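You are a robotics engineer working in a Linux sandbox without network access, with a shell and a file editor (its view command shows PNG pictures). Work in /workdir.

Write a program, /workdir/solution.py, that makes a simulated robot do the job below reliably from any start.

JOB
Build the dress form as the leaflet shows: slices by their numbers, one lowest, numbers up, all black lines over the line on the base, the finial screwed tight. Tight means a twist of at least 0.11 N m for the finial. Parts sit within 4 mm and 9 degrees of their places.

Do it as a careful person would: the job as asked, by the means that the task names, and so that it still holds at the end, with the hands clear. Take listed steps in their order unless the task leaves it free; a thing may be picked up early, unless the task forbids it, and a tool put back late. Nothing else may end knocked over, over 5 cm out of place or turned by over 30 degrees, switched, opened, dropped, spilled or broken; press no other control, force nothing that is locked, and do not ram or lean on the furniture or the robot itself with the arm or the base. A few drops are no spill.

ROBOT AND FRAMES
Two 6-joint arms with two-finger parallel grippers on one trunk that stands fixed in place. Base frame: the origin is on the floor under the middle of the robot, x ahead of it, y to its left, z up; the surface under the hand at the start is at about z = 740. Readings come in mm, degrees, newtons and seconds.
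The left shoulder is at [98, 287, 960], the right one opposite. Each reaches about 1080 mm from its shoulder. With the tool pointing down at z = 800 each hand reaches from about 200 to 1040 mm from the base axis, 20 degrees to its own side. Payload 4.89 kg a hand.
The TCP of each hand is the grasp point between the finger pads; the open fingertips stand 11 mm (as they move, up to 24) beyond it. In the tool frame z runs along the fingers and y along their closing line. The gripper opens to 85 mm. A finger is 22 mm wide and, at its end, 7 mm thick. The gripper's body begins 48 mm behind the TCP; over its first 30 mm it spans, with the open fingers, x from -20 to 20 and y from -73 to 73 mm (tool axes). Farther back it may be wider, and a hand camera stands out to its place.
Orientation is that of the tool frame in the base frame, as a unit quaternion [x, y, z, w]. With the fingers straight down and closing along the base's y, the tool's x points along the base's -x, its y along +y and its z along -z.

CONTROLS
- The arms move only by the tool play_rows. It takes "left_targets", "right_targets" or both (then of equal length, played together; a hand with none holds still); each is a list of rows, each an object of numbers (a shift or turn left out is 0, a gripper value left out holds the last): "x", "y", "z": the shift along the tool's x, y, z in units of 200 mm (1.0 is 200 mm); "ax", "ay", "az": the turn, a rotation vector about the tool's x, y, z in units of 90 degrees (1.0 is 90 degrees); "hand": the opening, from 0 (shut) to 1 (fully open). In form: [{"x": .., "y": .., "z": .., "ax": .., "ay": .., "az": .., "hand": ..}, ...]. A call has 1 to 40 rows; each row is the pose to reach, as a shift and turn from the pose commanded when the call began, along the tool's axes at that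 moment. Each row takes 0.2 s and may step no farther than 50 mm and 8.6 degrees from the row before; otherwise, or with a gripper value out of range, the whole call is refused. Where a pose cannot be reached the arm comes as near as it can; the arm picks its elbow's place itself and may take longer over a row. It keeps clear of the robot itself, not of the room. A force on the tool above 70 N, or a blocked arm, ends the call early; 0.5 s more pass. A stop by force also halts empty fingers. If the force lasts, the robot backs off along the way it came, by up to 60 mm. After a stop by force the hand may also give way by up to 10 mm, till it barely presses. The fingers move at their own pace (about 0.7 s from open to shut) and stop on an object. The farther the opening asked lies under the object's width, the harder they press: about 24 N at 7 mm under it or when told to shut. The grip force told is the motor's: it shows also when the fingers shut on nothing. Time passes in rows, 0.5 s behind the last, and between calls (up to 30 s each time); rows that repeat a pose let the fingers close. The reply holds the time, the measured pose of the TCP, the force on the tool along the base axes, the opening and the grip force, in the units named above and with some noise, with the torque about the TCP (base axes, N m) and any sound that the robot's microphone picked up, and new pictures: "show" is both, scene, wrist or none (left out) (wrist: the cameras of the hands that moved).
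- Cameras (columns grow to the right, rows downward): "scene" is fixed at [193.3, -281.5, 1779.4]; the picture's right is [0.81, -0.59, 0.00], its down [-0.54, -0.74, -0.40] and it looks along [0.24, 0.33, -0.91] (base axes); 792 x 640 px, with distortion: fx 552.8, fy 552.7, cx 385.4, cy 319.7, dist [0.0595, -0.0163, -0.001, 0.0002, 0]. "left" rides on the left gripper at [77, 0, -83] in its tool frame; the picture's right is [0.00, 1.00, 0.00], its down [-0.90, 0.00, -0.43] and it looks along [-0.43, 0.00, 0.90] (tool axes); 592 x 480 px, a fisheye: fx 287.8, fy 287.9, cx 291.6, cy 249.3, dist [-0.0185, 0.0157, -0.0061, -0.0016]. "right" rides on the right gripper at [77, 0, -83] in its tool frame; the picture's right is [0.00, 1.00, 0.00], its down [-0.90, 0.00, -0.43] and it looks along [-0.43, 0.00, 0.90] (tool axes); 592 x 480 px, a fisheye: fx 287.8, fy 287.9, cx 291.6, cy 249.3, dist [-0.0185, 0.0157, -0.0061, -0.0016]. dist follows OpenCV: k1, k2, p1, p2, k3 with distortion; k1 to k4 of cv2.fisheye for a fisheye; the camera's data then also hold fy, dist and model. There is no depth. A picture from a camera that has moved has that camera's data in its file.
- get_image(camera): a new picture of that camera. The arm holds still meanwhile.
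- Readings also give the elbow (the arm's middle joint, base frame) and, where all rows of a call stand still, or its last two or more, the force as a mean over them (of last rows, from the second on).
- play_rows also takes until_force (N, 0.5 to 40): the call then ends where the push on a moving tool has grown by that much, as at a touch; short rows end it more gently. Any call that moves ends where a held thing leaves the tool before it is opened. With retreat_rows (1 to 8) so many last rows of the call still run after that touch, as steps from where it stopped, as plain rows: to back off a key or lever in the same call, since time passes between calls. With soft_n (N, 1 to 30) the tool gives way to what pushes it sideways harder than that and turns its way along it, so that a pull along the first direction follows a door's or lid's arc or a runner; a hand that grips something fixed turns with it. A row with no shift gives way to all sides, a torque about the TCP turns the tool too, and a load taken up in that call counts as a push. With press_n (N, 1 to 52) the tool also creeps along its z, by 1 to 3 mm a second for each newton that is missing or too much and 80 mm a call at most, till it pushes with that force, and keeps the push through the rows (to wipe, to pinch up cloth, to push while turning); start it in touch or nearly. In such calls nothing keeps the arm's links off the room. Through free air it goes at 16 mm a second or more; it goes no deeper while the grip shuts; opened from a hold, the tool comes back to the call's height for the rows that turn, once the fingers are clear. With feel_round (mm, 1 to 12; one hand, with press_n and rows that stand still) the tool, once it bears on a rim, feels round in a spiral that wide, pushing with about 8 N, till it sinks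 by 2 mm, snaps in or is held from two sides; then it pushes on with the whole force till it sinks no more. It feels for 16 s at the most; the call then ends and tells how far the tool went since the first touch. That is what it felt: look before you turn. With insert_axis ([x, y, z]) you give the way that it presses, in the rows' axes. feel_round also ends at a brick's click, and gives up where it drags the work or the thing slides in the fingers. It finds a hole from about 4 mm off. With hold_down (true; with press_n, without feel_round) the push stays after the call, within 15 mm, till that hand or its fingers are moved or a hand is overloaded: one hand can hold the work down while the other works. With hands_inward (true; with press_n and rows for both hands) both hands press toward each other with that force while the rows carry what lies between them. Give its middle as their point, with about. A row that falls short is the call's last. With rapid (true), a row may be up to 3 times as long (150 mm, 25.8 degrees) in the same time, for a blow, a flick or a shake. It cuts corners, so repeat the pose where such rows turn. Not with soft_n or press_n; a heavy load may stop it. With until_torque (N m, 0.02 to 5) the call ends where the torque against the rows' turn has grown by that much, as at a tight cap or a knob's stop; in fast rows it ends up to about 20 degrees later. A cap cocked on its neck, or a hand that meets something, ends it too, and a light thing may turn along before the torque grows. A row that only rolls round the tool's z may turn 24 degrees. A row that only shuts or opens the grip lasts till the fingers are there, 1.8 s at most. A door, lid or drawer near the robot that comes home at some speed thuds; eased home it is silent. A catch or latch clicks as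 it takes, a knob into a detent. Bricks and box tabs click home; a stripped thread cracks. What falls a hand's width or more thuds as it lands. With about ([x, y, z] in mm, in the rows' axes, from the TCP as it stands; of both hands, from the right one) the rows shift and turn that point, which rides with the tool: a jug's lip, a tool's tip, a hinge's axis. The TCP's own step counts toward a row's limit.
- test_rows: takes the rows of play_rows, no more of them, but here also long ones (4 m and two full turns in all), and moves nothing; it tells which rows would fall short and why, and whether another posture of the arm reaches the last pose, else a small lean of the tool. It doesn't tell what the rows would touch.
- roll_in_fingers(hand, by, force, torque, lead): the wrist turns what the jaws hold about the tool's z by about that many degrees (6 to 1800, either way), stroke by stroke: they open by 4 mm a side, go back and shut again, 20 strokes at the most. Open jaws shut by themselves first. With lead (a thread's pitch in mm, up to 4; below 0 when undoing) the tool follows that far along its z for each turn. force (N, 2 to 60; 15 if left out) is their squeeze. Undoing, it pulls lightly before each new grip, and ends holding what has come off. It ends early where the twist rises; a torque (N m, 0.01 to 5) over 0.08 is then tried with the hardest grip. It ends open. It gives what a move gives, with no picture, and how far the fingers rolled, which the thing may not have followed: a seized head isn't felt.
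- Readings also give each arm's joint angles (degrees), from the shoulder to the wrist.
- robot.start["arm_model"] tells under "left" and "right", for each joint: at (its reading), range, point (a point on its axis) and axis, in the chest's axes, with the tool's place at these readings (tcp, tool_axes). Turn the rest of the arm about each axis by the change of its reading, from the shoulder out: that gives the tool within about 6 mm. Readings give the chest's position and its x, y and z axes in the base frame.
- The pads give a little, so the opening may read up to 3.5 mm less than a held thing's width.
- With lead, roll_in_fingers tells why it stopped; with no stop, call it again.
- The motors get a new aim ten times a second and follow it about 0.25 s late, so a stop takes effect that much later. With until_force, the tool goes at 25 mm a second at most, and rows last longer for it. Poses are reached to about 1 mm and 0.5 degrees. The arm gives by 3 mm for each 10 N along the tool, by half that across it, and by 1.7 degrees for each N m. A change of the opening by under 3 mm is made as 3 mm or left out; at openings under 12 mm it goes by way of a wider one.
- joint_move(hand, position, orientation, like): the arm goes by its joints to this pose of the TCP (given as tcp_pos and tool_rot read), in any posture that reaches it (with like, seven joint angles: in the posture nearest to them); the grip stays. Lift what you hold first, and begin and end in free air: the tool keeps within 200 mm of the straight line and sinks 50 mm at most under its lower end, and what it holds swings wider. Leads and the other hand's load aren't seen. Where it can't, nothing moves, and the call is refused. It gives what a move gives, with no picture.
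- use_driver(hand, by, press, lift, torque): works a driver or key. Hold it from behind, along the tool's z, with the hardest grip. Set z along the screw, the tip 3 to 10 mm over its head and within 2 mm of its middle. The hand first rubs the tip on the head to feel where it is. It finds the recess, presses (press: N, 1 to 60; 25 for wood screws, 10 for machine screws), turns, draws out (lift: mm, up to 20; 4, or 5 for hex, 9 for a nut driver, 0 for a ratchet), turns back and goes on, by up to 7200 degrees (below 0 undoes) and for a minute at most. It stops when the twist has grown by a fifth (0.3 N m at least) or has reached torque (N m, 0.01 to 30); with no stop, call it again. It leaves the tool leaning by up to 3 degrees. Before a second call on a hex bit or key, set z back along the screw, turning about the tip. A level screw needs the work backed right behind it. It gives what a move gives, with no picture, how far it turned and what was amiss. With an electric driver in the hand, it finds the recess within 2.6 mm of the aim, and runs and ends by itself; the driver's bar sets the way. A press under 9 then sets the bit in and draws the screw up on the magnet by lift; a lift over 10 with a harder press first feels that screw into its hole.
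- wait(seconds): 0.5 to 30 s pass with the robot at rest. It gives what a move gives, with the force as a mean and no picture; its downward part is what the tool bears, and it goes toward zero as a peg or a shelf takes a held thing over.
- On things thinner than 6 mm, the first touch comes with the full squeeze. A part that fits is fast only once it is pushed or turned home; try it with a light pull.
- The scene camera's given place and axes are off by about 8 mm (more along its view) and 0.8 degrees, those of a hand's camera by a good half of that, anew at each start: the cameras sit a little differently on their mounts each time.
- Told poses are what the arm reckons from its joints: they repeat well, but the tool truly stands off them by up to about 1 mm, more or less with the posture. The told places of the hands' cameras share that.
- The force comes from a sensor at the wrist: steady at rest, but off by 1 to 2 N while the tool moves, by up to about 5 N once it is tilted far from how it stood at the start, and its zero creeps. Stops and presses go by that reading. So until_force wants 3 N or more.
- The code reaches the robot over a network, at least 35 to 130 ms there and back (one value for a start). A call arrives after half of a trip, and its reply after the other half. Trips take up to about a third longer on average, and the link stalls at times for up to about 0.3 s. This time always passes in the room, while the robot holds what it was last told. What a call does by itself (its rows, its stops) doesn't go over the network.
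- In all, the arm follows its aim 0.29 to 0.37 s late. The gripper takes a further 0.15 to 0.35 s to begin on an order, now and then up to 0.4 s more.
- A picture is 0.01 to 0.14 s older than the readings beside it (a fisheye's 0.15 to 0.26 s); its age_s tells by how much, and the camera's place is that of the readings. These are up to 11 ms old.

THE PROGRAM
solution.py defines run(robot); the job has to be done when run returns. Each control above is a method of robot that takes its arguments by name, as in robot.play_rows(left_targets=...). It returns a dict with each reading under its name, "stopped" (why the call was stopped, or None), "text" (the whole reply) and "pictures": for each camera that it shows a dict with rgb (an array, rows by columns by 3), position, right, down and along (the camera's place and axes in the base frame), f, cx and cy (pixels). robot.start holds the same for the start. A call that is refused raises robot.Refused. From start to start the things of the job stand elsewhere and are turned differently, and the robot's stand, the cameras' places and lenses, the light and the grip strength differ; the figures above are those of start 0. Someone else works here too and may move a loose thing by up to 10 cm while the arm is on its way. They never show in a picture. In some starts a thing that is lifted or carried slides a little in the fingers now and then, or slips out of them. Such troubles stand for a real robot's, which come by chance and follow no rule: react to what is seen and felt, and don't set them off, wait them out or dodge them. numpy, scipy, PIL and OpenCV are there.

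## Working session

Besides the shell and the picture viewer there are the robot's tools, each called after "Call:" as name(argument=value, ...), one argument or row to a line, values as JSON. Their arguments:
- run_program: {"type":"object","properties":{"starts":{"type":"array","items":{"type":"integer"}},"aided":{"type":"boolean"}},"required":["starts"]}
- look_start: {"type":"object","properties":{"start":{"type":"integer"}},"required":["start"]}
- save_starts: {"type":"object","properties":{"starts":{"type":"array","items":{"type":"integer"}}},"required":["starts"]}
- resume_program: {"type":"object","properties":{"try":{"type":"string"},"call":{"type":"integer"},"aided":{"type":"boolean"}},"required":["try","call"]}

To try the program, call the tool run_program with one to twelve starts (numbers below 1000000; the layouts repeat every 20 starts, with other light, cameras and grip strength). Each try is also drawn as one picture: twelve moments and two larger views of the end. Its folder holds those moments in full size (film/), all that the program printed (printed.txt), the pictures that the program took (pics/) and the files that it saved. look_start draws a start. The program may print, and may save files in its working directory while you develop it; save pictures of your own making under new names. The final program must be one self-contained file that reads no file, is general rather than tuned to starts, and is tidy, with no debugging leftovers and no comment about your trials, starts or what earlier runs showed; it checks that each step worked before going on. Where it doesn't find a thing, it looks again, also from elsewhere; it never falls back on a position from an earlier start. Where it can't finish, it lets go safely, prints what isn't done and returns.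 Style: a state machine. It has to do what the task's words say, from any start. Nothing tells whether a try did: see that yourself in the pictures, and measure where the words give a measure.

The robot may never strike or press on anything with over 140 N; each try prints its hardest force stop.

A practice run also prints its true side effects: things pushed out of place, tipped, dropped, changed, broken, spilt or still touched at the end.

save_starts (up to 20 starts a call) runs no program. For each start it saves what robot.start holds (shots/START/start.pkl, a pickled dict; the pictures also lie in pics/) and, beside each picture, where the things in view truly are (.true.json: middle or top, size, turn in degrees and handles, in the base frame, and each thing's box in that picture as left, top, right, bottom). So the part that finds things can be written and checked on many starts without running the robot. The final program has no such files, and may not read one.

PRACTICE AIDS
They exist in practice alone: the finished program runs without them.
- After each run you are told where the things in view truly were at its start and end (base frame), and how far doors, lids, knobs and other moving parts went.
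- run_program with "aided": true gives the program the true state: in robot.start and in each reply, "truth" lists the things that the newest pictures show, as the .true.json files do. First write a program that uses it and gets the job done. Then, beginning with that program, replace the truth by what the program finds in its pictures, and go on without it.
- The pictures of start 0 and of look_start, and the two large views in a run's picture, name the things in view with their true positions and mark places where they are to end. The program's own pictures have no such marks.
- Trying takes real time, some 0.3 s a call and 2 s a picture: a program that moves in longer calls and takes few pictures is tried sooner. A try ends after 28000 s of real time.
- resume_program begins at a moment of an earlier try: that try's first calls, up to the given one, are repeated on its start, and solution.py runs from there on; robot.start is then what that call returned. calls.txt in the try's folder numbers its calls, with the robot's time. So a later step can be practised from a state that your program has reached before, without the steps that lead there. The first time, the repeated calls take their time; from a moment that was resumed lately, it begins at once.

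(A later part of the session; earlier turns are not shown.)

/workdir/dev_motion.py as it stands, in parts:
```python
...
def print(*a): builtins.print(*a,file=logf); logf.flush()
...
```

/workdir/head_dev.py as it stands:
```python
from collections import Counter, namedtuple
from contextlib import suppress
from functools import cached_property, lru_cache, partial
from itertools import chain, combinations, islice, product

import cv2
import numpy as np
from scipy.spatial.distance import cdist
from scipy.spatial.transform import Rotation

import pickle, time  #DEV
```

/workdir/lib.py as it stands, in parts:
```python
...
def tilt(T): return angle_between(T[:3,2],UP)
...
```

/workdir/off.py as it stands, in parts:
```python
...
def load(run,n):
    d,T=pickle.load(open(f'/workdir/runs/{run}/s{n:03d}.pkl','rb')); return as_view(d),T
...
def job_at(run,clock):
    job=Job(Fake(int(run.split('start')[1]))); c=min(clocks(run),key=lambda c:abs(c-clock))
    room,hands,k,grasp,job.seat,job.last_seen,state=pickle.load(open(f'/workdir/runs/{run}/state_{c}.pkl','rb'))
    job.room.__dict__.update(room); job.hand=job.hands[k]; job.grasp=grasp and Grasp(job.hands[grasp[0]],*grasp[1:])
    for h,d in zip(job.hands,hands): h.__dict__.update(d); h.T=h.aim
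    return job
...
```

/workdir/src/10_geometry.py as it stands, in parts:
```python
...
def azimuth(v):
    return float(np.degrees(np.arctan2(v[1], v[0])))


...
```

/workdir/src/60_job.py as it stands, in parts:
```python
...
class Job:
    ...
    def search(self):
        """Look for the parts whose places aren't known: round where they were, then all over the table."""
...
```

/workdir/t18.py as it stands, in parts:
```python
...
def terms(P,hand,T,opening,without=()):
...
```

```bash
cd /workdir; cat > t21.py <<'E'
from off import *
from t18 import terms
import re
job=job_at('011_start1',60); P=job.planner; job.room.loose={}
D=pickle.load(open('runs/012_start1/oracle.pkl','rb'))
ok=[];bad=[]
for side,poses,text in D:
    hand=job.hands[side=='right']
    tt=np.array([terms(P,hand,T,85)[0] for T in poses])
    if 'every row' in text: ok.append(tt.min(0)[[3,4,5,6]])
    else:
        k=int(re.search(r'\(row (\d+)',text)[1])-1
        bad.append((side,k,tt[max(k-1,0)][[3,4,5,6]],tt[k][[3,4,5,6]],poses[k][:3,3].round(),round(azimuth(poses[k][:,0])),round(180-tilt(poses[k])),terms(P,hand,poses[k],85)[1],text.split('(row')[1][4:60]))
ok=np.array(ok); print(len(ok),len(bad)); print(np.sort(ok,0)[:14].T)
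for b in bad[:70]: print(*b)
E
python3 t21.py | cut -c1-215
```

```text
211 49
[[-14. -10.  -8.  -6.  -4.   2.   2.   7.   8.  10.  11.  13.  14.  15.]
 [-66. -66. -44.  -6.   0.   1.   4.   8.  10.  11.  13.  13.  17.  17.]
 [-50. -50. -28.   0.  10.  11.  16.  19.  20.  26.  27.  27.  29.  33.]
 [-47.  13.  36.  39.  39.  46.  56.  61.  67.  77.  78.  79.  81.  84.]]
right 6 [102.  -5.  11. 227.] [ 13. -35.  -3. 233.] [425. 384. 772.] 1 55 [  69.   71.   55.  155.  139. -125.] the arm would meet the other arm; short by 22.0 mm and 5
left 6 [ 87. 142. 158. 185.] [ -5.  71.  87. 172.] [ 437. -172.  772.] -7 55 [  59.   55.  101.  197.  131. -143.] joint 6 at its end (1 is at the shoulder); short by 11.0
left 18 [-12. 254. 270. 134.] [-14. 250. 266. 127.] [229. 281. 772.] 86 55 [ 44.  22. 141. 121. 129. -34.]  the arm would meet the robot's body; short by 5.0 mm an
left 6 [122.  27.  68. 211.] [ 37. -12.  29. 211.] [ 395. -453.  820.] -26 55 [  69.   70.   55.  171.  124. -152.] joint 6 at its end (1 is at the shoulder); short by 13.0
left 6 [163.  69.  85. 203.] [113.  23.  56. 192.] [ 414. -325.  900.] -28 55 [  63.   49.   86.  184.  119. -158.] the arm would meet the other arm; short by 72.0 mm and 2
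left 6 [ 75. 317. 333.  99.] [ -2. 265. 307.  75.] [342. 179. 772.] 10 55 [  45.   56.  150.  245.  132. -140.] the arm would meet the robot's body; short by 13.0 mm an
right 18 [ 99. -26. -10. 271.] [ 99. -22.  -6. 271.] [282. 359. 900.] -64 0 [ 65.  49.  56. 105.  90. -52.]  the arm would meet the other arm; short by 6.0 mm and 0
left 6 [213. 209. 225. 231.] [156. 187. 203. 221.] [480. -44. 820.] -2 25 [  42.   31.  113.  164.  106. -143.] joint 6 at its end (1 is at the shoulder); short by 9.0 
left 6 [200.  12.  28. 247.] [151.  35.  51. 248.] [ 453. -391.  820.] -32 25 [  59.   59.   58.  140.  101. -156.] joint 6 at its end (1 is at the shoulder); short by 11.0
right 6 [168. 264. 278. 176.] [108. 210. 218. 147.] [430.  48. 900.] 26 55 [  45.   30.  130.  214.  105. -169.] joint 6 at its end (1 is at the shoulder); short by 4.0 
right 13 [116.  -9.  -6. 258.] [110. -18. -15. 258.] [298. 256. 900.] -4 25 [  68.   36.   85.  129.  114. -110.]  the arm would meet the other arm; short by 10.0 mm and 
right 13 [  3.  -2.  14. 213.] [ -2.   0.  16. 215.] [288. 151. 772.] -7 55 [  74.   48.  107.  168.  144. -106.]  the arm would meet the robot's body; short by 6.0 mm an
left 6 [ 82. 194. 210. 175.] [  2. 132. 148. 159.] [ 474. -132.  772.] -9 55 [  53.   54.  106.  206.  125. -151.] joint 6 at its end (1 is at the shoulder); short by 8.0 
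left 17 [ 77.  -1.  15. 243.] [ 67. -11.   5. 242.] [ 349. -116.  820.] 46 55 [ 66.  45.  86. 103. 139. -55.]  the arm would meet the other arm; short by 10.0 mm and 
left 16 [ 50.  -2.  14. 254.] [ 46.  -8.   8. 254.] [328. -71. 820.] 31 55 [ 68.  37. 107. 132. 144. -75.]  the arm would meet the other arm; short by 10.0 mm and 
right 17 [-10. 565. 751.  15.] [-14. 569. 750.   9.] [ 237. -542.  772.] 69 55 [-95.  17. 146. 109.  77.   9.]  the arm would meet the robot's body; short by 10.0 mm a
right 6 [203. 152. 168. 265.] [184. 101. 117. 265.] [418. 264. 820.] 27 0 [  52.   48.   70.  118.   90. -155.] joint 6 at its end (1 is at the shoulder); short by 10.0
right 6 [172. 280. 282. 250.] [152. 238. 244. 244.] [384.  20. 772.] 5 0 [  39.   28.  116.  145.   90. -145.] joint 6 at its end (1 is at the shoulder); short by 9.0 
right 10 [101. 370. 675.  22.] [ 98. 362. 672.  12.] [ 315. -483.  900.] 60 55 [-85. -16. 146.  81.  62.  22.]  the arm would meet the robot's body; short by 10.0 mm a
left 5 [166. 134. 150. 205.] [ 74. 123. 139. 188.] [ 479. -279.  827.] 7 46 [  52.   50.   92.  187.   99. -135.] joint 6 at its end (1 is at the shoulder); short by 18.0
left 5 [147. 100. 116. 206.] [ 74.  62.  81. 191.] [ 386. -351.  827.] -2 46 [  60.   52.   87.  185.   97. -135.] joint 6 at its end (1 is at the shoulder); short by 20.0
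right 5 [152. 130. 124. 209.] [107.  26.  42. 194.] [371. 322. 867.] -3 46 [  61.   45.   93.  183.  102. -131.] joint 6 at its end (1 is at the shoulder); short by 21.0
left 6 [ 79.  52.  68. 195.] [-14.  -0.  16. 192.] [ 388. -404.  772.] -29 55 [  68.   68.   68.  184.  121. -155.] joint 6 at its end (1 is at the shoulder); short by 11.0
right 15 [-16. 160. 134. 131.] [-18. 155. 130. 130.] [304. 184. 772.] 75 55 [ 48.  52. 123. 226.  69. 164.]  the arm would meet the robot's body; short by 4.0 mm an
left 18 [ -4. 189. 180. 235.] [-14. 185. 174. 235.] [218.  10. 772.] -84 0 [ 51.  19. 134. 153.  90. 147.]  the arm would meet the robot's body; short by 8.0 mm an
right 14 [ 95. -16.  10. 223.] [ 85. -23.   0. 222.] [373. 156. 820.] -57 55 [ 65.  53.  67.  84. 134. -43.]  the arm would meet the other arm; short by 6.0 mm and 0
left 14 [ -8. 252. 220. 123.] [ -8. 247. 215. 121.] [285. -80. 772.] -83 55 [ 35.  51. 139. 233.  53. 148.]  the arm would meet the robot's body; short by 6.0 mm an
right 6 [159. 305. 321. 166.] [111. 277. 294. 121.] [394. -99. 900.] 10 55 [  39.   24.  148.  223.  113. -162.] joint 6 at its end (1 is at the shoulder); short by 5.0 
right 6 [147. 146. 143. 235.] [113.  64.  80. 229.] [383. 238. 820.] 27 25 [  57.   40.   96.  158.  103. -151.] joint 6 at its end (1 is at the shoulder); short by 10.0
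right 15 [ 95.  -2.  -6. 252.] [ 95.  -9. -15. 252.] [285. 274. 900.] -56 25 [ 68.  47.  59.  91. 111. -54.]  the arm would meet the other arm; short by 10.0 mm and 
left 18 [ 95. 276. 586.  25.] [ 95. 260. 583.  13.] [290. 398. 900.] -88 25 [-54. -38. 149.  91.  75.  36.]  the arm would meet the robot's body; short by 4.0 mm an
right 5 [154. 216. 205. 236.] [113. 131. 131. 223.] [367. 151. 827.] 0 21 [  52.   31.  111.  162.   95. -131.] joint 6 at its end (1 is at the shoulder); short by 16.0
left 10 [ 68.  -3.  13. 212.] [ 69. -11.   5. 213.] [ 385. -186.  820.] 6 55 [  66.   48.   98.  169.  141. -119.]  the arm would meet the other arm; short by 11.0 mm and 
right 17 [ -9. 180. 141. 133.] [-10. 176. 135. 131.] [262. 149. 772.] 89 55 [ 43.  50. 130. 225.  54. 150.]  the arm would meet the robot's body; short by 4.0 mm an
left 15 [ 48. -24.  27. 200.] [ 42. -31.  19. 199.] [ 300. -209.  820.] 59 55 [ 71.  59.  54.  71. 129. -35.]  the arm would meet the other arm; short by 5.0 mm and 0
left 14 [ 67. -16.  68. 264.] [ 62. -25.  59. 264.] [ 334. -362.  772.] 15 25 [ 68.  61.  57. 121. 115. -97.]  the arm would meet the other arm; short by 10.0 mm and 
left 6 [189. 110. 126. 258.] [164.  97. 113. 258.] [ 404. -204.  772.] -6 0 [  50.   44.   85.  129.   90. -136.] joint 6 at its end (1 is at the shoulder); short by 14.0
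right 9 [-15. 342. 387.  94.] [-15. 339. 384.  88.] [ 459. -236.  772.] -14 55 [  23.   55.  145.  249.  119. -157.]  the arm would meet the robot's body; short by 6.0 mm an
left 6 [185. 247. 263. 263.] [183. 213. 229. 259.] [389.  30. 900.] -1 0 [  35.   11.  116.  127.   90. -147.] joint 6 at its end (1 is at the shoulder); short by 7.0 
right 6 [173. 320. 336. 173.] [110. 285. 304. 137.] [443. -94. 900.] 10 55 [  35.   25.  143.  221.  110. -165.] joint 6 at its end (1 is at the shoulder); short by 3.0 
right 18 [ 24. 325. 643.  20.] [ 19. 315. 638.  10.] [ 238. -478.  820.] 112 25 [-66. -19. 154. 111.  89.   2.]  the arm would meet the robot's body; short by 6.0 mm an
right 6 [172. 342. 409. 239.] [161. 345. 375. 229.] [ 356. -183.  900.] 2 0 [  18.   -8.  135.  128.   90. -164.] joint 6 at its end (1 is at the shoulder); short by 4.0 
left 8 [ 51.   8.  24. 245.] [ 41.  -2.  14. 244.] [ 349. -108.  772.] 45 55 [ 66.  48.  89. 110. 140. -56.] the arm would meet the other arm; short by 8.0 mm and 0.
right 6 [130.  28.  44. 242.] [112. -71. -55. 245.] [341. 190. 900.] -13 55 [  71.   38.   95.  143.  144. -102.] the arm would meet the other arm; short by 42.0 mm and 1
left 14 [ 42. -20.  34. 247.] [ 43. -28.  25. 247.] [ 404. -306.  772.] 14 55 [  69.   64.   67.  141.  144. -102.]  the arm would meet the other arm; short by 10.0 mm and 
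right 14 [ -2. 151. 167. 217.] [ -8. 151. 167. 220.] [274. -75. 772.] -26 55 [ 67.  35. 135. 165. 145. -83.]  the arm would meet the robot's body; short by 13.0 mm a
left 6 [ 89. 175. 191. 188.] [  7. 114. 130. 175.] [ 484. -140.  772.] -1 55 [  55.   55.  101.  195.  132. -141.] joint 6 at its end (1 is at the shoulder); short by 11.0
right 6 [133.  35.  51. 247.] [112. -44. -28. 251.] [348. 154. 900.] -38 55 [ 68.  40.  83. 100. 142. -63.] the arm would meet the other arm; short by 36.0 mm and 1
right 6 [101. 183. 175. 161.] [ 30. 132. 119. 138.] [338. 135. 820.] 33 55 [  59.   44.  124.  220.  111. -164.] joint 6 at its end (1 is at the shoulder); short by 6.0 
```

```bash
cd /workdir && wc -l src/*.py && cat src/10_geometry.py src/20_camera.py src/30_shapes.py
```

```text
   78 src/10_geometry.py
  144 src/20_camera.py
  139 src/30_shapes.py
   58 src/32_parts.py
   95 src/33_plan.py
  106 src/35_surroundings.py
  187 src/36_finding.py
   82 src/38_room.py
   69 src/40_kinematics.py
   34 src/42_gripper.py
  118 src/44_hand.py
  273 src/46_planning.py
  437 src/60_job.py
 1820 total
# ----------------------------------------------------------------------------- geometry

UP = np.array([0.0, 0.0, 1.0])


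def unit(v):
    v = np.asarray(v, float)
    return v / np.maximum(np.linalg.norm(v, axis=-1, keepdims=True), 1e-12)


def heading(degrees):
    """The level unit vector that points this way."""
    return np.array([np.cos(np.radians(degrees)), np.sin(np.radians(degrees)), 0.0])


def azimuth(v):
    return float(np.degrees(np.arctan2(v[1], v[0])))


def angle_between(a, b):
    return float(np.degrees(np.arccos(np.clip(unit(a) @ unit(b), -1, 1))))


def wrapped(degrees, period=360.0):
    return (degrees + period / 2) % period - period / 2


def turn(axis, degrees):
    return Rotation.from_rotvec(unit(axis) * np.radians(degrees)).as_matrix()


def swing(a, b):
    """The shortest rotation that takes direction a to direction b."""
    axis = np.cross(a, b)
    if np.linalg.norm(axis) < 1e-9:
        axis = np.cross(a, [0.6, 0.8, 0.0])
    return turn(axis, angle_between(a, b))


def pose(position=(0, 0, 0), rotation=None):
    T = np.eye(4)
    T[:3, 3] = position
    if rotation is not None:
        T[:3, :3] = rotation
    return T


def inverse(T):
    return pose(-T[:3, :3].T @ T[:3, 3], T[:3, :3].T)


def apply(T, points):
    return np.asarray(points, float) @ T[:3, :3].T + T[:3, 3]


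def shifted(T, shift):
    return pose(T[:3, 3] + shift, T[:3, :3])


def nudge(v):
    """A small motion: three shifts (mm) and a rotation vector (degrees)."""
    return pose(v[:3], Rotation.from_rotvec(v[3:], degrees=True).as_matrix())


def gap(A, B):
    """Distance (mm) and angle (degrees) between two poses."""
    cosine = (np.trace(A[:3, :3].T @ B[:3, :3]) - 1) / 2
    return float(np.linalg.norm(A[:3, 3] - B[:3, 3])), float(np.degrees(np.arccos(np.clip(cosine, -1, 1))))


def tool_axes(toward, lean):
    """Fingers leaning from straight down toward an azimuth, jaws level, the camera on the upper side."""
    ahead, a = heading(toward), np.radians(lean)
    z = ahead * np.sin(a) - UP * np.cos(a)
    x = ahead * np.cos(a) + UP * np.sin(a)
    return np.column_stack([x, np.cross(z, x), z])


# ----------------------------------------------------------------------------- cameras

class View:
    """One picture with the place of its camera."""

    def __init__(self, picture):
        self.rgb = np.ascontiguousarray(picture["rgb"], np.uint8)
        self.told = pose(picture["position"], Rotation.from_matrix(
            np.column_stack([picture["right"], picture["down"], picture["along"]])).as_matrix())
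        self.T = self.told
        self.focal = np.array([picture["f"], picture.get("fy", picture["f"])])
        self.centre = np.array([picture["cx"], picture["cy"]])
        self.dist = np.array(picture.get("dist", np.zeros(5)), float)
        self.fisheye = picture.get("model") == "fisheye"
        self.hidden = np.zeros(self.rgb.shape[:2], np.uint8)

    @property
    def eye(self):
        return self.T[:3, 3]

    @cached_property
    def tones(self):
        """Logarithmic colours: a shadow shifts the three channels alike."""
        return np.log(cv2.GaussianBlur(self.rgb.astype(np.float32), (0, 0), 0.6) + 12)

    def project(self, points):
        local = (points - self.eye) @ self.T[:3, :3]
        x, y, z = local[..., 0], local[..., 1], local[..., 2]
        d = self.dist
        if self.fisheye:
            r = np.hypot(x, y) + 1e-9
            a = np.minimum(np.arctan2(r, z), 1.4)
            a2 = a * a
            scale = a * (1 + a2 * (d[0] + a2 * (d[1] + a2 * (d[2] + a2 * d[3])))) / r
            u, v = x * scale, y * scale
        else:
            x, y = x / np.maximum(z, 1e-3), y / np.maximum(z, 1e-3)
            r2 = np.minimum(x * x + y * y, 2.0)
            scale = 1 + r2 * (d[0] + r2 * (d[1] + r2 * d[4]))
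            u = x * scale + 2 * d[2] * x * y + d[3] * (r2 + 2 * x * x)
            v = y * scale + d[2] * (r2 + 2 * y * y) + 2 * d[3] * x * y
        return np.stack([u, v], -1) * self.focal + self.centre

    def rays(self, pixels):
        """Directions of sight in the camera's own axes."""
        K = np.array([[self.focal[0], 0, self.centre[0]], [0, self.focal[1], self.centre[1]], [0, 0, 1]])
        undo = cv2.fisheye.undistortPoints if self.fisheye else cv2.undistortPoints
        flat = undo(np.asarray(pixels, float).reshape(-1, 1, 2), K, self.dist).reshape(-1, 2)
        return unit(np.column_stack([flat, np.ones(len(flat))]))

    def sees(self, pixels):
        """Which pixels lie in the picture and are not covered by the hand."""
        height, width = self.hidden.shape
        u, v = pixels[..., 0], pixels[..., 1]
        inside = (u > 2) & (v > 2) & (u < width - 3) & (v < height - 3)
        if self.fisheye:
            inside &= np.hypot(u - self.centre[0], v - self.centre[1]) < 1.03 * self.focal[0]
        rows, columns = np.clip(v, 0, height - 1).astype(int), np.clip(u, 0, width - 1).astype(int)
        return inside & (self.hidden[rows, columns] == 0)

    def sample(self, pixels, image=None):
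        image = self.tones if image is None else image
        count = int(np.prod(pixels.shape[:-1]))
        grid = np.zeros((-(-count // 1024) * 1024, 2), np.float32)
        grid[:count] = pixels.reshape(-1, 2)
        values = cv2.remap(image, grid.reshape(-1, 1024, 2), None, cv2.INTER_LINEAR, borderMode=cv2.BORDER_REPLICATE)
        return values.reshape(len(grid), -1)[:count].reshape(pixels.shape[:-1] + image.shape[2:])

    def plan(self, points, image=None):
        """The picture's values at these points of the room, and where they are valid."""
        pixels = self.project(points)
        return self.sample(pixels, image), self.sees(pixels)

    def hide(self, corners):
        """Mark what lies behind a convex piece of the hand."""
        outline = cv2.convexHull(self.project(corners).astype(np.int32))
        cv2.fillConvexPoly(self.hidden, outline, 1)


def level_grid(centre, half, step):
    """Points of a level square or rectangle: rows run along x and columns along y."""
    half = np.broadcast_to(half, 2)
    xs, ys = (np.arange(-int(h / step), int(h / step) + 1) * step for h in half)
    return np.stack(np.broadcast_arrays(xs[:, None], ys[None, :], 0.0), -1).astype(np.float32) + np.float32(centre)


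def shared_spots(views, grid):
    """Pixel pairs that show the same spot of the table in two views."""
    sift = cv2.SIFT_create(1500, contrastThreshold=0.015)
    plans, features = [], []
    for view in views:
        rgb, valid = view.plan(grid, view.rgb)
        valid &= unit(view.eye - grid)[..., 2] > 0.6
        plans.append(cv2.cvtColor(rgb, cv2.COLOR_RGB2GRAY))
        keys, descriptors = sift.detectAndCompute(plans[-1], cv2.erode(valid.astype(np.uint8), np.ones((15, 15))))
        features.append((np.float32([key.pt for key in keys]), descriptors))
    along_columns, along_rows = grid[0, 1] - grid[0, 0], grid[1, 0] - grid[0, 0]
    pairs = []
    for i, j in combinations(range(len(views)), 2):
        (spots_i, marks_i), (spots_j, marks_j) = features[i], features[j]
        if len(spots_i) < 10 or len(spots_j) < 10:
            continue
        near = (np.linalg.norm(spots_i[:, None] - spots_j[None], axis=2) < 30).astype(np.uint8)
        found = [m[0] for m in cv2.BFMatcher().knnMatch(marks_i, marks_j, k=2, mask=near)
                 if m and m[0].distance < 220 and (len(m) == 1 or m[0].distance < 0.7 * m[1].distance)]
        if len(found) < 8:
            continue
        spots = spots_i[[m.queryIdx for m in found]], spots_j[[m.trainIdx for m in found]]
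        pixels = [views[k].project(grid[0, 0] + s[:, :1] * along_columns + s[:, 1:] * along_rows)
                  for k, s in zip((i, j), spots)]
        pairs.append((i, j, views[i].rays(pixels[0]), views[j].rays(pixels[1])))
    return pairs


def find_mount(views, grid):
    """How a hand's camera sits off its told place: the shift that makes rays to shared spots meet.

    Returns that correction and how many pairs of rays meet under it.
    """
    pairs = shared_spots(views, grid)
    if not pairs:
        return np.eye(4), 0

    def misses(v):
        cameras = [view.told @ nudge(v[:6]) @ nudge(own) for view, own in zip(views, v[6:].reshape(-1, 6))]
        angles = []
        for i, j, rays_i, rays_j in pairs:
            a, b = rays_i @ cameras[i][:3, :3].T, rays_j @ cameras[j][:3, :3].T
            line = unit(cameras[j][:3, 3] - cameras[i][:3, 3])
            size = np.sqrt(2 - (a @ line) ** 2 - (b @ line) ** 2)
            angles.append(np.cross(a, b) @ line / size * views[i].focal[0])
        return np.concatenate(angles)

    spread = np.concatenate([[5, 5, 5, 0.6, 0.6, 0.6], np.tile([0.15, 0.15, 0.15, 0.02, 0.02, 0.02], len(views))])
    v = np.zeros(len(spread))
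    for scale in (3.0, 1.5, 0.7, 0.4, 0.4):
        residual = misses(v)
        slopes = np.column_stack([(misses(v + step) - residual) / 0.01 for step in 0.01 * np.eye(len(v))])
        weight = 1 / (1 + (residual / scale) ** 2) ** 2 / (2 * scale) ** 2
        v -= np.linalg.solve(slopes.T @ (weight[:, None] * slopes) + np.diag(spread ** -2.0),
                             slopes.T @ (weight * residual) + v / spread ** 2)
    return nudge(v[:6]), int((np.abs(misses(v)) < 0.7).sum())


# ----------------------------------------------------------------------------- shapes and their fit to pictures

def circle_mark(radius, z, facing=1):
    """Edge points (place, tangent, inside's brightness, facing) of a circle on a flat face."""
    count = max(16, int(2 * radius))
    a = np.arange(count) * 2 * np.pi / count
    step = 2 * np.pi * radius / count
    return [(radius * c, radius * s, z, -s * step, c * step, 0, 0, facing) for c, s in zip(np.cos(a), np.sin(a))]


def box_mark(x0, x1, y0, y1, z, shade, sides=(0, 1, 2, 3), facing=1):
    """Edge points of a rectangle on a flat face; shade tells whether it is lighter (1) or darker (-1)."""
    corners = np.array([[x0, y0, z], [x1, y0, z], [x1, y1, z], [x0, y1, z], [x0, y0, z]])
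    points = []
    for side in sides:
        start, run = corners[side], corners[side + 1] - corners[side]
        count = max(2, int(np.linalg.norm(run) / 2))
        points += [(*(start + run * (k + 1) / (count + 1)), *(run / count), shade, facing) for k in range(count)]
    return points


class Shape:
    """A thing in its own frame: the origin is the lower end of its hole and z runs up the hole.

    Its wall is lofted through rings (height, half length, half width, shift along y, squareness).
    """

    def __init__(self, rings, marks=()):
        self.rings = np.array([ring if len(ring) == 5 else (*ring, ring[1], 0, 2) for ring in rings], float)
        self.marks = np.array(marks, float).reshape(-1, 8)
        self.height = self.rings[-1, 0]
        self.radius = self.rings[:, 1].max()
        self.footprint = 4 * self.radius * self.rings[:, 2].max()
        z, a, b, shift, power = self.rings.T[:, :, None]
        angles = np.arange(48) * np.pi / 24
        scale = (np.abs(np.cos(angles)) ** power + np.abs(np.sin(angles)) ** power) ** (-1 / power)
        self.wall = np.stack([a * np.cos(angles) * scale, shift + b * np.sin(angles) * scale, z + 0 * scale], -1)
        self.around = (np.roll(self.wall, -1, 1) - np.roll(self.wall, 1, 1)) / 2
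        self.rise = np.diff(self.wall, axis=0)
        lid = np.broadcast_to(UP, (1, 48, 3))
        self.normals = np.concatenate([-lid, unit(np.cross(self.around[1:] + self.around[:-1], self.rise)), lid])
        self.sharp = (self.normals[1:] * self.normals[:-1]).sum(-1) < 0.6
        self.middle = np.array([0, 0, self.height / 2])

    def squeezed(self, share):
        """The same shape pressed together to this share of its width."""
        return Shape(self.rings * (1, 1, share, share, 1), self.marks * (1, share, 1, 1, share, 1, 1, 1))

    def distance(self, points):
        """About how far these points lie outside the shape; below zero inside it."""
        z = points[..., 2]
        a, b, shift, power = (np.interp(z, self.rings[:, 0], column) for column in self.rings.T[1:])
        x, y = np.abs(points[..., 0]) + 1e-6, np.abs(points[..., 1] - shift)
        size = ((x / a) ** power + (y / b) ** power) ** (1 / power)
        return np.maximum(np.hypot(x, y) * (1 - 1 / size), np.maximum(self.rings[0, 0] - z, z - self.height))

    def edges(self, eye):
        """Outline, creases and marks seen from the eye: places, tangents as long as their share, and shades."""
        facing = (self.normals * (eye - np.concatenate([self.wall[:1], self.wall]))).sum(-1)
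        below, above = facing[:-1] > 0, facing[1:] > 0
        shown = (below != above) | (below & above & self.sharp)
        points, tangents = [self.wall[shown]], [self.around[shown]]
        here, beside = facing[1:-1], np.roll(facing[1:-1], -1, 1)
        for band, k in zip(*np.nonzero((here > 0) != (beside > 0))):
            share = here[band, k] / (here[band, k] - beside[band, k])
            foot, head = self.wall[band:band + 2, k] * (1 - share) + self.wall[band:band + 2, (k + 1) % 48] * share
            count = int(np.clip(np.linalg.norm(head - foot) / 2, 1, 40))
            points.append(foot + (head - foot) * (np.arange(count)[:, None] + 0.5) / count)
            tangents.append(np.tile((head - foot) / count, (count, 1)))
        points, tangents = np.concatenate(points), np.concatenate(tangents)
        sight = points[:, None] + unit(eye - points)[:, None] * np.array([1.5, 4, 7, 11, 17, 26, 40])[:, None]
        clear = (self.distance(sight) > -0.3).all(1)
        marks = self.marks[(unit(eye - self.marks[:, :3])[:, 2] * self.marks[:, 7]) > 0.25]
        return (np.concatenate([points[clear], marks[:, :3]]), np.concatenate([tangents[clear], marks[:, 3:6]]),
                np.concatenate([np.zeros(clear.sum()), marks[:, 6]]))


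def trace(shape, T, view, reach):
    """Search across each edge of the shape, up to reach mm, for the picture's edge.

    Each row holds: place, direction of search, offset found (mm), its clarity (0 to 1), pixel size, length in pixels.
    """
    points, tangents, shades = shape.edges(apply(inverse(T), view.eye))
    points, tangents = apply(T, points), tangents @ T[:3, :3].T
    pixel = np.linalg.norm(points - view.eye, axis=1) / view.focal[0]
    across = np.cross(tangents, unit(points - view.eye))
    length = np.linalg.norm(across, axis=1) / pixel
    span = max(2, int(round(reach / pixel.mean()))) if len(points) else 2
    steps = np.arange(-span - 2, span + 3)
    pixels = view.project(points[:, None] + (unit(across) * pixel[:, None])[:, None] * steps[:, None])
    seen = view.sees(pixels[:, span:span + 5:2]).all(1)
    if seen.sum() < 4:
        return np.zeros((0, 10))
    points, across, shades, pixel, length, pixels = (a[seen] for a in (points, across, shades, pixel, length, pixels))
    tones = view.sample(pixels)
    rgb = np.exp(tones)
    slope = np.linalg.norm(rgb[:, 2:] - rgb[:, :-2], axis=2)
    change = tones[:, 3:-1] - tones[:, 1:-3]
    light = change.mean(2)
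    contrast = np.hypot(light, 2.5 * change.std(2))
    before, peak, after = slope[:, :-2], slope[:, 1:-1], slope[:, 2:]
    clarity = contrast / (contrast + 0.12) * (contrast > 0.03)
    clarity *= (peak >= before) & (peak > after) & (shades[:, None] * light >= 0) & view.sees(pixels[:, 2:-2])
    best = (clarity * np.exp(-0.7 * (steps[2:-2] / span) ** 2)).argmax(1)
    before, peak, after, clarity = (a[np.arange(len(best)), best] for a in (before, peak, after, clarity))
    offset = best - span + np.clip((after - before) / (2 * (2 * peak - before - after) + 1e-6), -0.5, 0.5)
    return np.column_stack([points, unit(across), offset * pixel, clarity, pixel, length])


def support(rows):
    """How much of the searched outline lies on clear edges (0 to 1)."""
    offset, clarity, pixel, length = rows[:, 6:].T
    return float((clarity * np.exp(-(offset / (0.25 + 0.7 * pixel)) ** 2)) @ length / (length.sum() + 20))


def fit(shape, T, views, reaches=(5, 3, 1.5, 1, 1), spread=(20, 20, 20, 20, 20, 20), pivot=None, axes=None):
    """Move a shape's pose until its edges lie on those of the pictures; returns the pose and its support.

    Spread says how far the pose is expected to move: along and about these axes, in mm and degrees.
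    """
    pivot = shape.middle if pivot is None else pivot
    frame = np.kron(np.eye(2), np.eye(3) if axes is None else axes)
    stiffness, moved = frame / np.square(spread) @ frame.T, np.zeros(6)
    for reach in reaches:
        rows = np.concatenate([trace(shape, T, view, reach) for view in views] + [np.zeros((0, 10))])
        centre = apply(T, pivot)
        offset, clarity, pixel, length = rows[:, 6:].T
        slopes = np.column_stack([rows[:, 3:6], np.cross(rows[:, :3] - centre, rows[:, 3:6]) * np.pi / 180])
        v = np.zeros(6)
        for tolerance in (reach, reach / 2, reach / 4, reach / 4):
            weight = clarity ** 2 * np.minimum(length, 8) / (4 * pixel) ** 2
            weight = weight / (1 + ((offset - slopes @ v) / (tolerance + 0.5 * pixel)) ** 2) ** 2
            v = np.linalg.solve(slopes.T @ (weight[:, None] * slopes) + stiffness,
                                slopes.T @ (weight * offset) - stiffness @ moved)
        moved += v
        T = pose(centre) @ nudge(v) @ pose(-centre) @ T
    return T, support(np.concatenate([trace(shape, T, view, 1) for view in views] + [np.zeros((0, 10))]))
```

```bash
cd /workdir && cat src/32_parts.py src/33_plan.py src/35_surroundings.py
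```

```text
# ----------------------------------------------------------------------------- the kit (mm)

SLOT_LENGTH, SLOT_WIDTH, BORE = 12.6, 6.6, 14.0
SLICE_HEIGHT, SQUARENESS, DISH_FLOOR = 12.0, 2.29, 3.0
BODY_SECTIONS = [  # half length, half width and shift of the body between one slice and the next
    (35.3, 22.6, 1.2), (37.5, 24.9, 2.1), (36.5, 24.3, 2.0), (34.0, 22.35, 1.05), (29.5, 19.55, 0.0),
    (25.8, 17.5, -0.7), (26.7, 17.8, -0.6), (29.3, 19.9, -0.85), (31.75, 23.9, -3.4), (33.5, 24.9, -3.6),
    (35.0, 21.8, -1.0), (38.7, 17.75, 0.5), (18.7, 14.0, 0.5)]
BASE_TOP, ROD_SHOULDER, ROD_TOP = 20.0, 257.0, 269.8


def label_box(number):
    return (6.7, 17.0, -5.0, 5.0) if number == 12 else (6.75, 24.0, -7.55, 7.55)


def slot_marks(height, shade, sides=(0, 1, 2, 3), chamfer=0.0):
    x, y = SLOT_LENGTH / 2 + chamfer, SLOT_WIDTH / 2 + chamfer
    box = (-x, x, -y, y)
    return box_mark(*box, height, shade, sides) + box_mark(*box, 0, 0, facing=-1)


def bore_marks(height):
    return circle_mark(BORE / 2, height) + circle_mark(BORE / 2, 0, -1)


def slice_shape(number):
    lower, upper = BODY_SECTIONS[number - 1:number + 1]
    marks = (slot_marks(SLICE_HEIGHT, -1, (0, 2, 3)) + box_mark(*label_box(number), SLICE_HEIGHT, 1)
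             + box_mark(-1.33, 1.33, upper[2] - upper[1], -5.1, SLICE_HEIGHT, -1, (1, 2, 3)))
    return Shape([(0, *lower, SQUARENESS), (SLICE_HEIGHT, *upper, SQUARENESS)], marks)


SHAPES = {
    "ball": Shape([(0, 12.9), (3, 12.5), (7, 15.1), (10.5, 16.4), (14, 17.2), (17.5, 16.7), (21, 15.5), (25.2, 13.1),
                   (28, 12.5)], bore_marks(28)),
    "dish": Shape([(0, 14), (3.9, 27.9), (12, 28.4)],
                  circle_mark(26.4, 12) + circle_mark(BORE / 2, DISH_FLOOR) + circle_mark(BORE / 2, 0, -1)),
    "column": Shape([(0, 13.9), (2.7, 13.9), (4.7, 12.8), (17.5, 11.6), (29.2, 10.7), (31.2, 12.5), (35, 12.5)],
                    bore_marks(35)),
    "plate": Shape([(0, 33.4, 20.4, 0, 2.3), (1.6, 34.6, 21.7, 0, 2.3), (9, 34.4, 21.4, 0, 2.3)],
                   slot_marks(9, -1, chamfer=0.5)),
    **{f"slice {number}": slice_shape(number) for number in range(1, 13)},
    "neck": Shape([(0, 12.3), (14, 12.3)], bore_marks(14)),
    "cap": Shape([(0, 13.7), (6.9, 13.9), (8.9, 7.2)], bore_marks(8.9)),
    "finial": Shape([(0, 8.7), (8.5, 8.4)] + [(18.5 + 13 * np.sin(a), 13 * np.cos(a))
                                              for a in np.radians(np.arange(-37.5, 85, 15))]),
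}
BASE = Shape([(0, 57.6), (8.7, 57.6), (12.1, 53.4), (16, 30), (18, 8)])
ROD = Shape([(0, 6.7), (ROD_TOP, 6.7)])


def rod_end(lowest):
    """The rod above a height: a flat bar that tapers to the threaded stud."""
    bar = [(lowest, 6, 2.9, 0, 30), (ROD_SHOULDER, 6, 2.9, 0, 30), (261.8, 3, 2.8, 0, 30)]
    stud = [(261.9, 2.95), (ROD_TOP - 0.7, 2.95), (ROD_TOP, 2.5)]
    return Shape(bar + stud if lowest < ROD_SHOULDER else stud)


# ----------------------------------------------------------------------------- the table from above

def best_views(views, point, count):
    """The pictures that show a place from nearest and most steeply."""
    around = point + np.array([[0, 0, 0], [15, 0, 0], [-15, 0, 0], [0, 15, 0], [0, -15, 0]])
    seeing = [view for view in views if view.sees(view.project(around)).all()]
    return sorted(seeing, key=lambda view: -(view.eye - point)[2] / np.linalg.norm(view.eye - point) ** 2.5)[:count]


class Plan:
    """A map of the table from straight above, blended from several pictures."""

    def __init__(self, views, centre, half, step=1.0):
        self.grid, self.step = level_grid(centre, half, step), step
        total, weights = np.zeros(self.grid.shape, np.float32), np.zeros(self.grid.shape[:2], np.float32)
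        for view in views:
            tones, valid = view.plan(self.grid)
            sight = np.float32(view.eye) - self.grid
            steep = sight[..., 2] / np.linalg.norm(sight, axis=2)
            inset = cv2.distanceTransform((valid & (steep > 0.55)).astype(np.uint8), cv2.DIST_L2, 3)
            weight = np.minimum(inset / (25 / step), 1) ** 2 * steep ** 12 * (300 / sight[..., 2]) ** 2
            total += tones * weight[..., None]
            weights += weight
        self.valid = weights > 1e-5
        self.tones = total / np.maximum(weights, 1e-9)[..., None]
        self.tones[~self.valid] = 5.0
        self.red, self.yellow = self.tones[..., 0] - self.tones[..., 1], self.tones[..., 1] - self.tones[..., 2]

    def blurred(self, image, size):
        return cv2.GaussianBlur(image, (0, 0), size / self.step)

    def disc(self, diameter):
        return cv2.getStructuringElement(cv2.MORPH_ELLIPSE, (int(diameter / self.step) | 1,) * 2)

    def tinted(self, tint):
        if tint == "brown":
            return self.blurred(self.red - 0.55 * self.yellow, 1.5) > 0.085
        return (self.blurred(self.yellow, 1.5) > 0.52) & (self.blurred(self.red, 1.5) > 0.08)

    def blobs(self, mask, thinnest):
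        """Middle, area and long direction of each patch of a mask."""
        mask = cv2.morphologyEx(mask.astype(np.uint8), cv2.MORPH_CLOSE, self.disc(7))
        outlines = cv2.findContours(mask, cv2.RETR_EXTERNAL, cv2.CHAIN_APPROX_SIMPLE)[0]
        mask = cv2.morphologyEx(cv2.drawContours(mask, outlines, -1, 1, -1), cv2.MORPH_OPEN, self.disc(thinnest))
        count, labels = cv2.connectedComponents(mask)
        for label in range(1, count):
            points = self.grid[labels == label].astype(float)
            longest = np.linalg.eigh(np.cov(points[:, :2].T))[1][:, 1]
            yield points.mean(0), len(points) * self.step ** 2, azimuth(longest)

    def peaks(self, score, least, apart):
        """Cells where a score is highest within its surroundings, best first."""
        score = np.where(cv2.erode(self.valid.astype(np.uint8), self.disc(20)) > 0, score, 0).astype(np.float32)
        cells = np.argwhere((score >= cv2.dilate(score, self.disc(2 * apart))) & (score > least))
        return sorted(map(tuple, cells), key=lambda cell: -score[cell])

    def small_things(self):
        """Places where edges run in all directions, as round a small part and unlike along a rim."""
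        dx, dy = (cv2.Sobel(self.tones, -1, *order) / (8 * self.step) for order in ((1, 0), (0, 1)))
        size = np.sqrt((dx * dx + dy * dy).sum(2, keepdims=True)) + 0.03
        xx, yy, xy = (self.blurred((product / size ** 2).sum(2), 7) for product in (dx * dx, dy * dy, dx * dy))
        weaker = (xx + yy) / 2 - np.hypot((xx - yy) / 2, xy)
        return [self.grid[cell].astype(float) for cell in self.peaks(weaker, 0.03, 20)]

    def bores(self):
        """Places where a dark hole shows in a light ring."""
        radius = np.linalg.norm(level_grid((0, 0, 0), 12, self.step), axis=2)
        hole, ring = np.float32(radius < 5.5), np.float32((radius > 8) & (radius < 11.5))
        blue = self.tones[..., 2]
        darker = [cv2.filter2D(blue, -1, half / half.sum() - hole / hole.sum())
                  for half in (np.triu(ring), np.tril(ring), np.triu(ring)[::-1], np.tril(ring)[::-1])]
        return [self.grid[cell].astype(float) for cell in self.peaks(np.min(darker, axis=0), 0.05, 15)]

    def labels(self):
        """Poses at which the pattern on top of a slice shows: slot, white label and black line."""
        image = self.tones[..., 1:].mean(2)
        image -= self.blurred(image, 6)
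        spots = level_grid((0, 0, 0), 27, self.step)
        kinds = list(product((1, 12), range(0, 360, 15)))
        best, choice = np.zeros_like(image), np.zeros(image.shape, int)
        for index, (number, yaw) in enumerate(kinds):
            x, y, (x0, x1, y0, y1) = spots @ heading(yaw), spots @ heading(yaw + 90), label_box(number)
            label = (x > x0) & (x < x1) & (y > y0) & (y < y1)
            digits = (np.abs(x - (x0 + x1) / 2) < 0.22 * (x1 - x0)) & (np.abs(y) < 0.7 * y1)
            slot = (np.abs(x) < SLOT_LENGTH / 2) & (np.abs(y) < SLOT_WIDTH / 2)
            line = (np.abs(x) < 1.5) & (y < -5) & (y > -y1 - 9)
            pattern = np.float32(0.5 * label - 0.6 * digits - 0.6 * slot - line)
            pattern = self.blurred(pattern, 0.9) - self.blurred(pattern, 6)
            score = cv2.filter2D(image, -1, pattern / np.linalg.norm(pattern))
            choice[score > best] = index
            best = np.maximum(best, score)
        best /= np.sqrt(cv2.filter2D(image ** 2, -1, np.float32(self.disc(44))) + 1.5 / self.step ** 2)
        return [pose(self.grid[cell], turn(UP, kinds[choice[cell]][1])) for cell in self.peaks(best, 0.3, 20)]


# ----------------------------------------------------------------------------- finding the base and its surroundings

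MAT_HEIGHT = 8.0
MAT_HALF = np.array([160.0, 150.0, MAT_HEIGHT])
LEAFLET_WIDTH, LEAFLET_LENGTH = 420.0, 300.0


def find_base(views, table):
    """Where the base stands, as a pose without its turn, or None."""
    plan = Plan(views, (600, 0, table + 12), (450, 650), 2.5)
    radius = np.linalg.norm(level_grid((0, 0, 0), 80, plan.step), axis=2)
    disc, rim = np.float32(radius < BASE.radius - 4), np.float32((radius > BASE.radius + 4) & (radius < 80))
    score = cv2.filter2D(np.float32(plan.tinted("brown")), -1, disc / disc.sum() - rim / rim.sum())
    cells = plan.peaks(score, 0.5, 60)
    if not cells:
        return None
    T = pose((*plan.grid[cells[0]][:2], table))
    return fit(BASE, T, best_views(views, T[:3, 3], 6), (10, 6, 3, 2, 1), (20, 20, 0.01, 0.01, 0.01, 0.01))[0]


def find_line(base, views):
    """The direction of the dark line between two white ones on the base, and how well it shows."""
    angles, radii = np.arange(0, 360, 0.5), np.arange(26, 52, 2.0)
    out = np.array([heading(a) for a in angles])[:, None]
    middle = base[:3, 3] + out * radii[:, None] + np.interp(radii, *BASE.rings[:0:-1, 1::-1].T)[:, None] * UP
    score, count = np.zeros(len(angles)), np.zeros(len(angles))
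    for view in views:
        tones, valid = view.plan(np.stack([middle + np.cross(UP, out) * side for side in (-8, -3.5, 0, 3.5, 8)]))
        blue, valid = tones[..., 2], valid.all(0)
        stripes = np.minimum(blue[1] - (blue[0] + blue[2]) / 2, blue[3] - (blue[4] + blue[2]) / 2)
        score += (stripes * valid).sum(1)
        count += valid.sum(1)
    score /= count + len(radii) / 2
    return float(angles[score.argmax()]), float(score.max())


def find_wall(views, base):
    """The y at which the table's wood gives way to the wall on the right."""
    plan = Plan(views, base[:3, 3] + (-30, -600, 0), (200, 250), 2.5)
    yellow = np.ma.masked_array(plan.blurred(plan.yellow, 3), cv2.erode(np.uint8(plan.valid), plan.disc(20)) == 0)
    step = np.ma.median(yellow[:, 8:] - yellow[:, :-8], axis=0).filled(0)
    step[(~yellow.mask[:, :-8]).mean(0) < 0.3] = 0
    return float(plan.grid[0, np.argmax(step > 0.5 * step.max()) + 10, 1])


def find_mats(views, base):
    """Poses of the two grey mats."""
    plan = Plan(views, base[:3, 3] + (-60, 0, MAT_HEIGHT), (260, 580), 4.0)
    grey = np.clip((np.percentile(plan.yellow[plan.valid], 50) - 0.12 - plan.yellow) / 0.1, -1, 1) * plan.valid
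    grey = np.float32(np.where(plan.tones.mean(2) > np.log(225), -1, grey))
    spots, yaws = level_grid((0, 0, 0), 220, plan.step), np.arange(-90, 90, 3)
    scores = np.array([cv2.filter2D(grey, -1, np.float32((np.abs(spots @ turn(UP, yaw)) < MAT_HALF).all(2)),
                                    borderType=cv2.BORDER_CONSTANT) for yaw in yaws])
    felt = Shape([(0, 0.1), (0.1, 0.1)], box_mark(-156, 156, -146, 146, MAT_HEIGHT, -1))
    poses = [pose((*plan.grid[cell][:2], base[2, 3]), turn(UP, yaws[scores[:, cell[0], cell[1]].argmax()]))
             for cell in plan.peaks(scores.max(0), 1200, 250)[:2]]
    return [fit(felt, T, best_views(views, T[:3, 3], 5), (12, 6, 3, 2), (20, 20, 0.01, 0.01, 0.01, 5))[0] for T in poses]


def raised_spots(views):
    """Places of marks that two views show alike."""
    sift = cv2.SIFT_create(900)
    features = [sift.detectAndCompute(cv2.cvtColor(view.rgb, cv2.COLOR_RGB2GRAY), 1 - view.hidden) for view in views]
    spots = [np.zeros((0, 3))]
    for (a, (keys_a, marks_a)), (b, (keys_b, marks_b)) in combinations(zip(views, features), 2):
        if min(len(keys_a), len(keys_b)) < 10:
            continue
        found = [m for m, n in cv2.BFMatcher().knnMatch(marks_a, marks_b, k=2) if m.distance < 0.7 * n.distance]
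        if found:
            u = a.rays([keys_a[m.queryIdx].pt for m in found]) @ a.T[:3, :3].T
            v = b.rays([keys_b[m.trainIdx].pt for m in found]) @ b.T[:3, :3].T
            normal, line = np.cross(u, v), b.eye - a.eye
            depth = (np.cross(line, v) * normal).sum(1) / ((normal ** 2).sum(1) + 1e-9)
            good = (np.abs(unit(normal) @ line) < 2) & (np.linalg.norm(normal, axis=1) > 0.15) & (depth > 80)
            spots.append((a.eye + u * depth[:, None])[good])
    return np.concatenate(spots)


def find_leaflet(views, base):
    """Pose of the middle of the leaflet's foot, with x up its slope and z out of its face, or None."""
    spots = raised_spots(views)
    offsets = spots - base[:3, 3]
    spots = spots[(offsets[:, 0] > 80) & (offsets[:, 0] < 500) & (offsets[:, 2] > 20) & (offsets[:, 2] < 330)]
    if len(spots) < 20:
        return None
    corners = spots[np.random.default_rng(0).integers(len(spots), size=(3, 600))]
    normals = unit(np.cross(corners[1] - corners[0], corners[2] - corners[0]))
    on_plane = np.abs(normals @ spots.T - (normals * corners[0]).sum(1)[:, None]) < 4
    votes = on_plane.sum(1) * (np.abs(normals[:, 0]) > 0.5)
    if votes.max() < 15:
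        return None
    spots = spots[on_plane[votes.argmax()]]
    normal = np.linalg.svd(spots - spots.mean(0), full_matrices=False)[2][2]
    normal *= -np.sign(normal[0])
    across = unit(np.cross(normal, UP))
    slope = np.cross(across, normal)
    foot = spots.mean(0) - slope * (spots.mean(0)[2] - base[2, 3]) / slope[2]
    T = pose(foot, np.column_stack([slope, across, normal]))
    sheet = apply(T, level_grid((70, 0, 0), (55, LEAFLET_WIDTH), 3.0))
    seen = [np.ma.masked_array(tones[..., 1] - tones[..., 2], ~valid) for tones, valid in (v.plan(sheet) for v in views)]
    yellow = np.ma.median(np.ma.concatenate(seen), axis=0).filled(0.25)
    width = int(LEAFLET_WIDTH / 3)
    middle = (np.convolve(yellow, np.ones(width), "valid").argmin() + width / 2) * 3 - LEAFLET_WIDTH
    return T @ pose((0, middle, 0))
```

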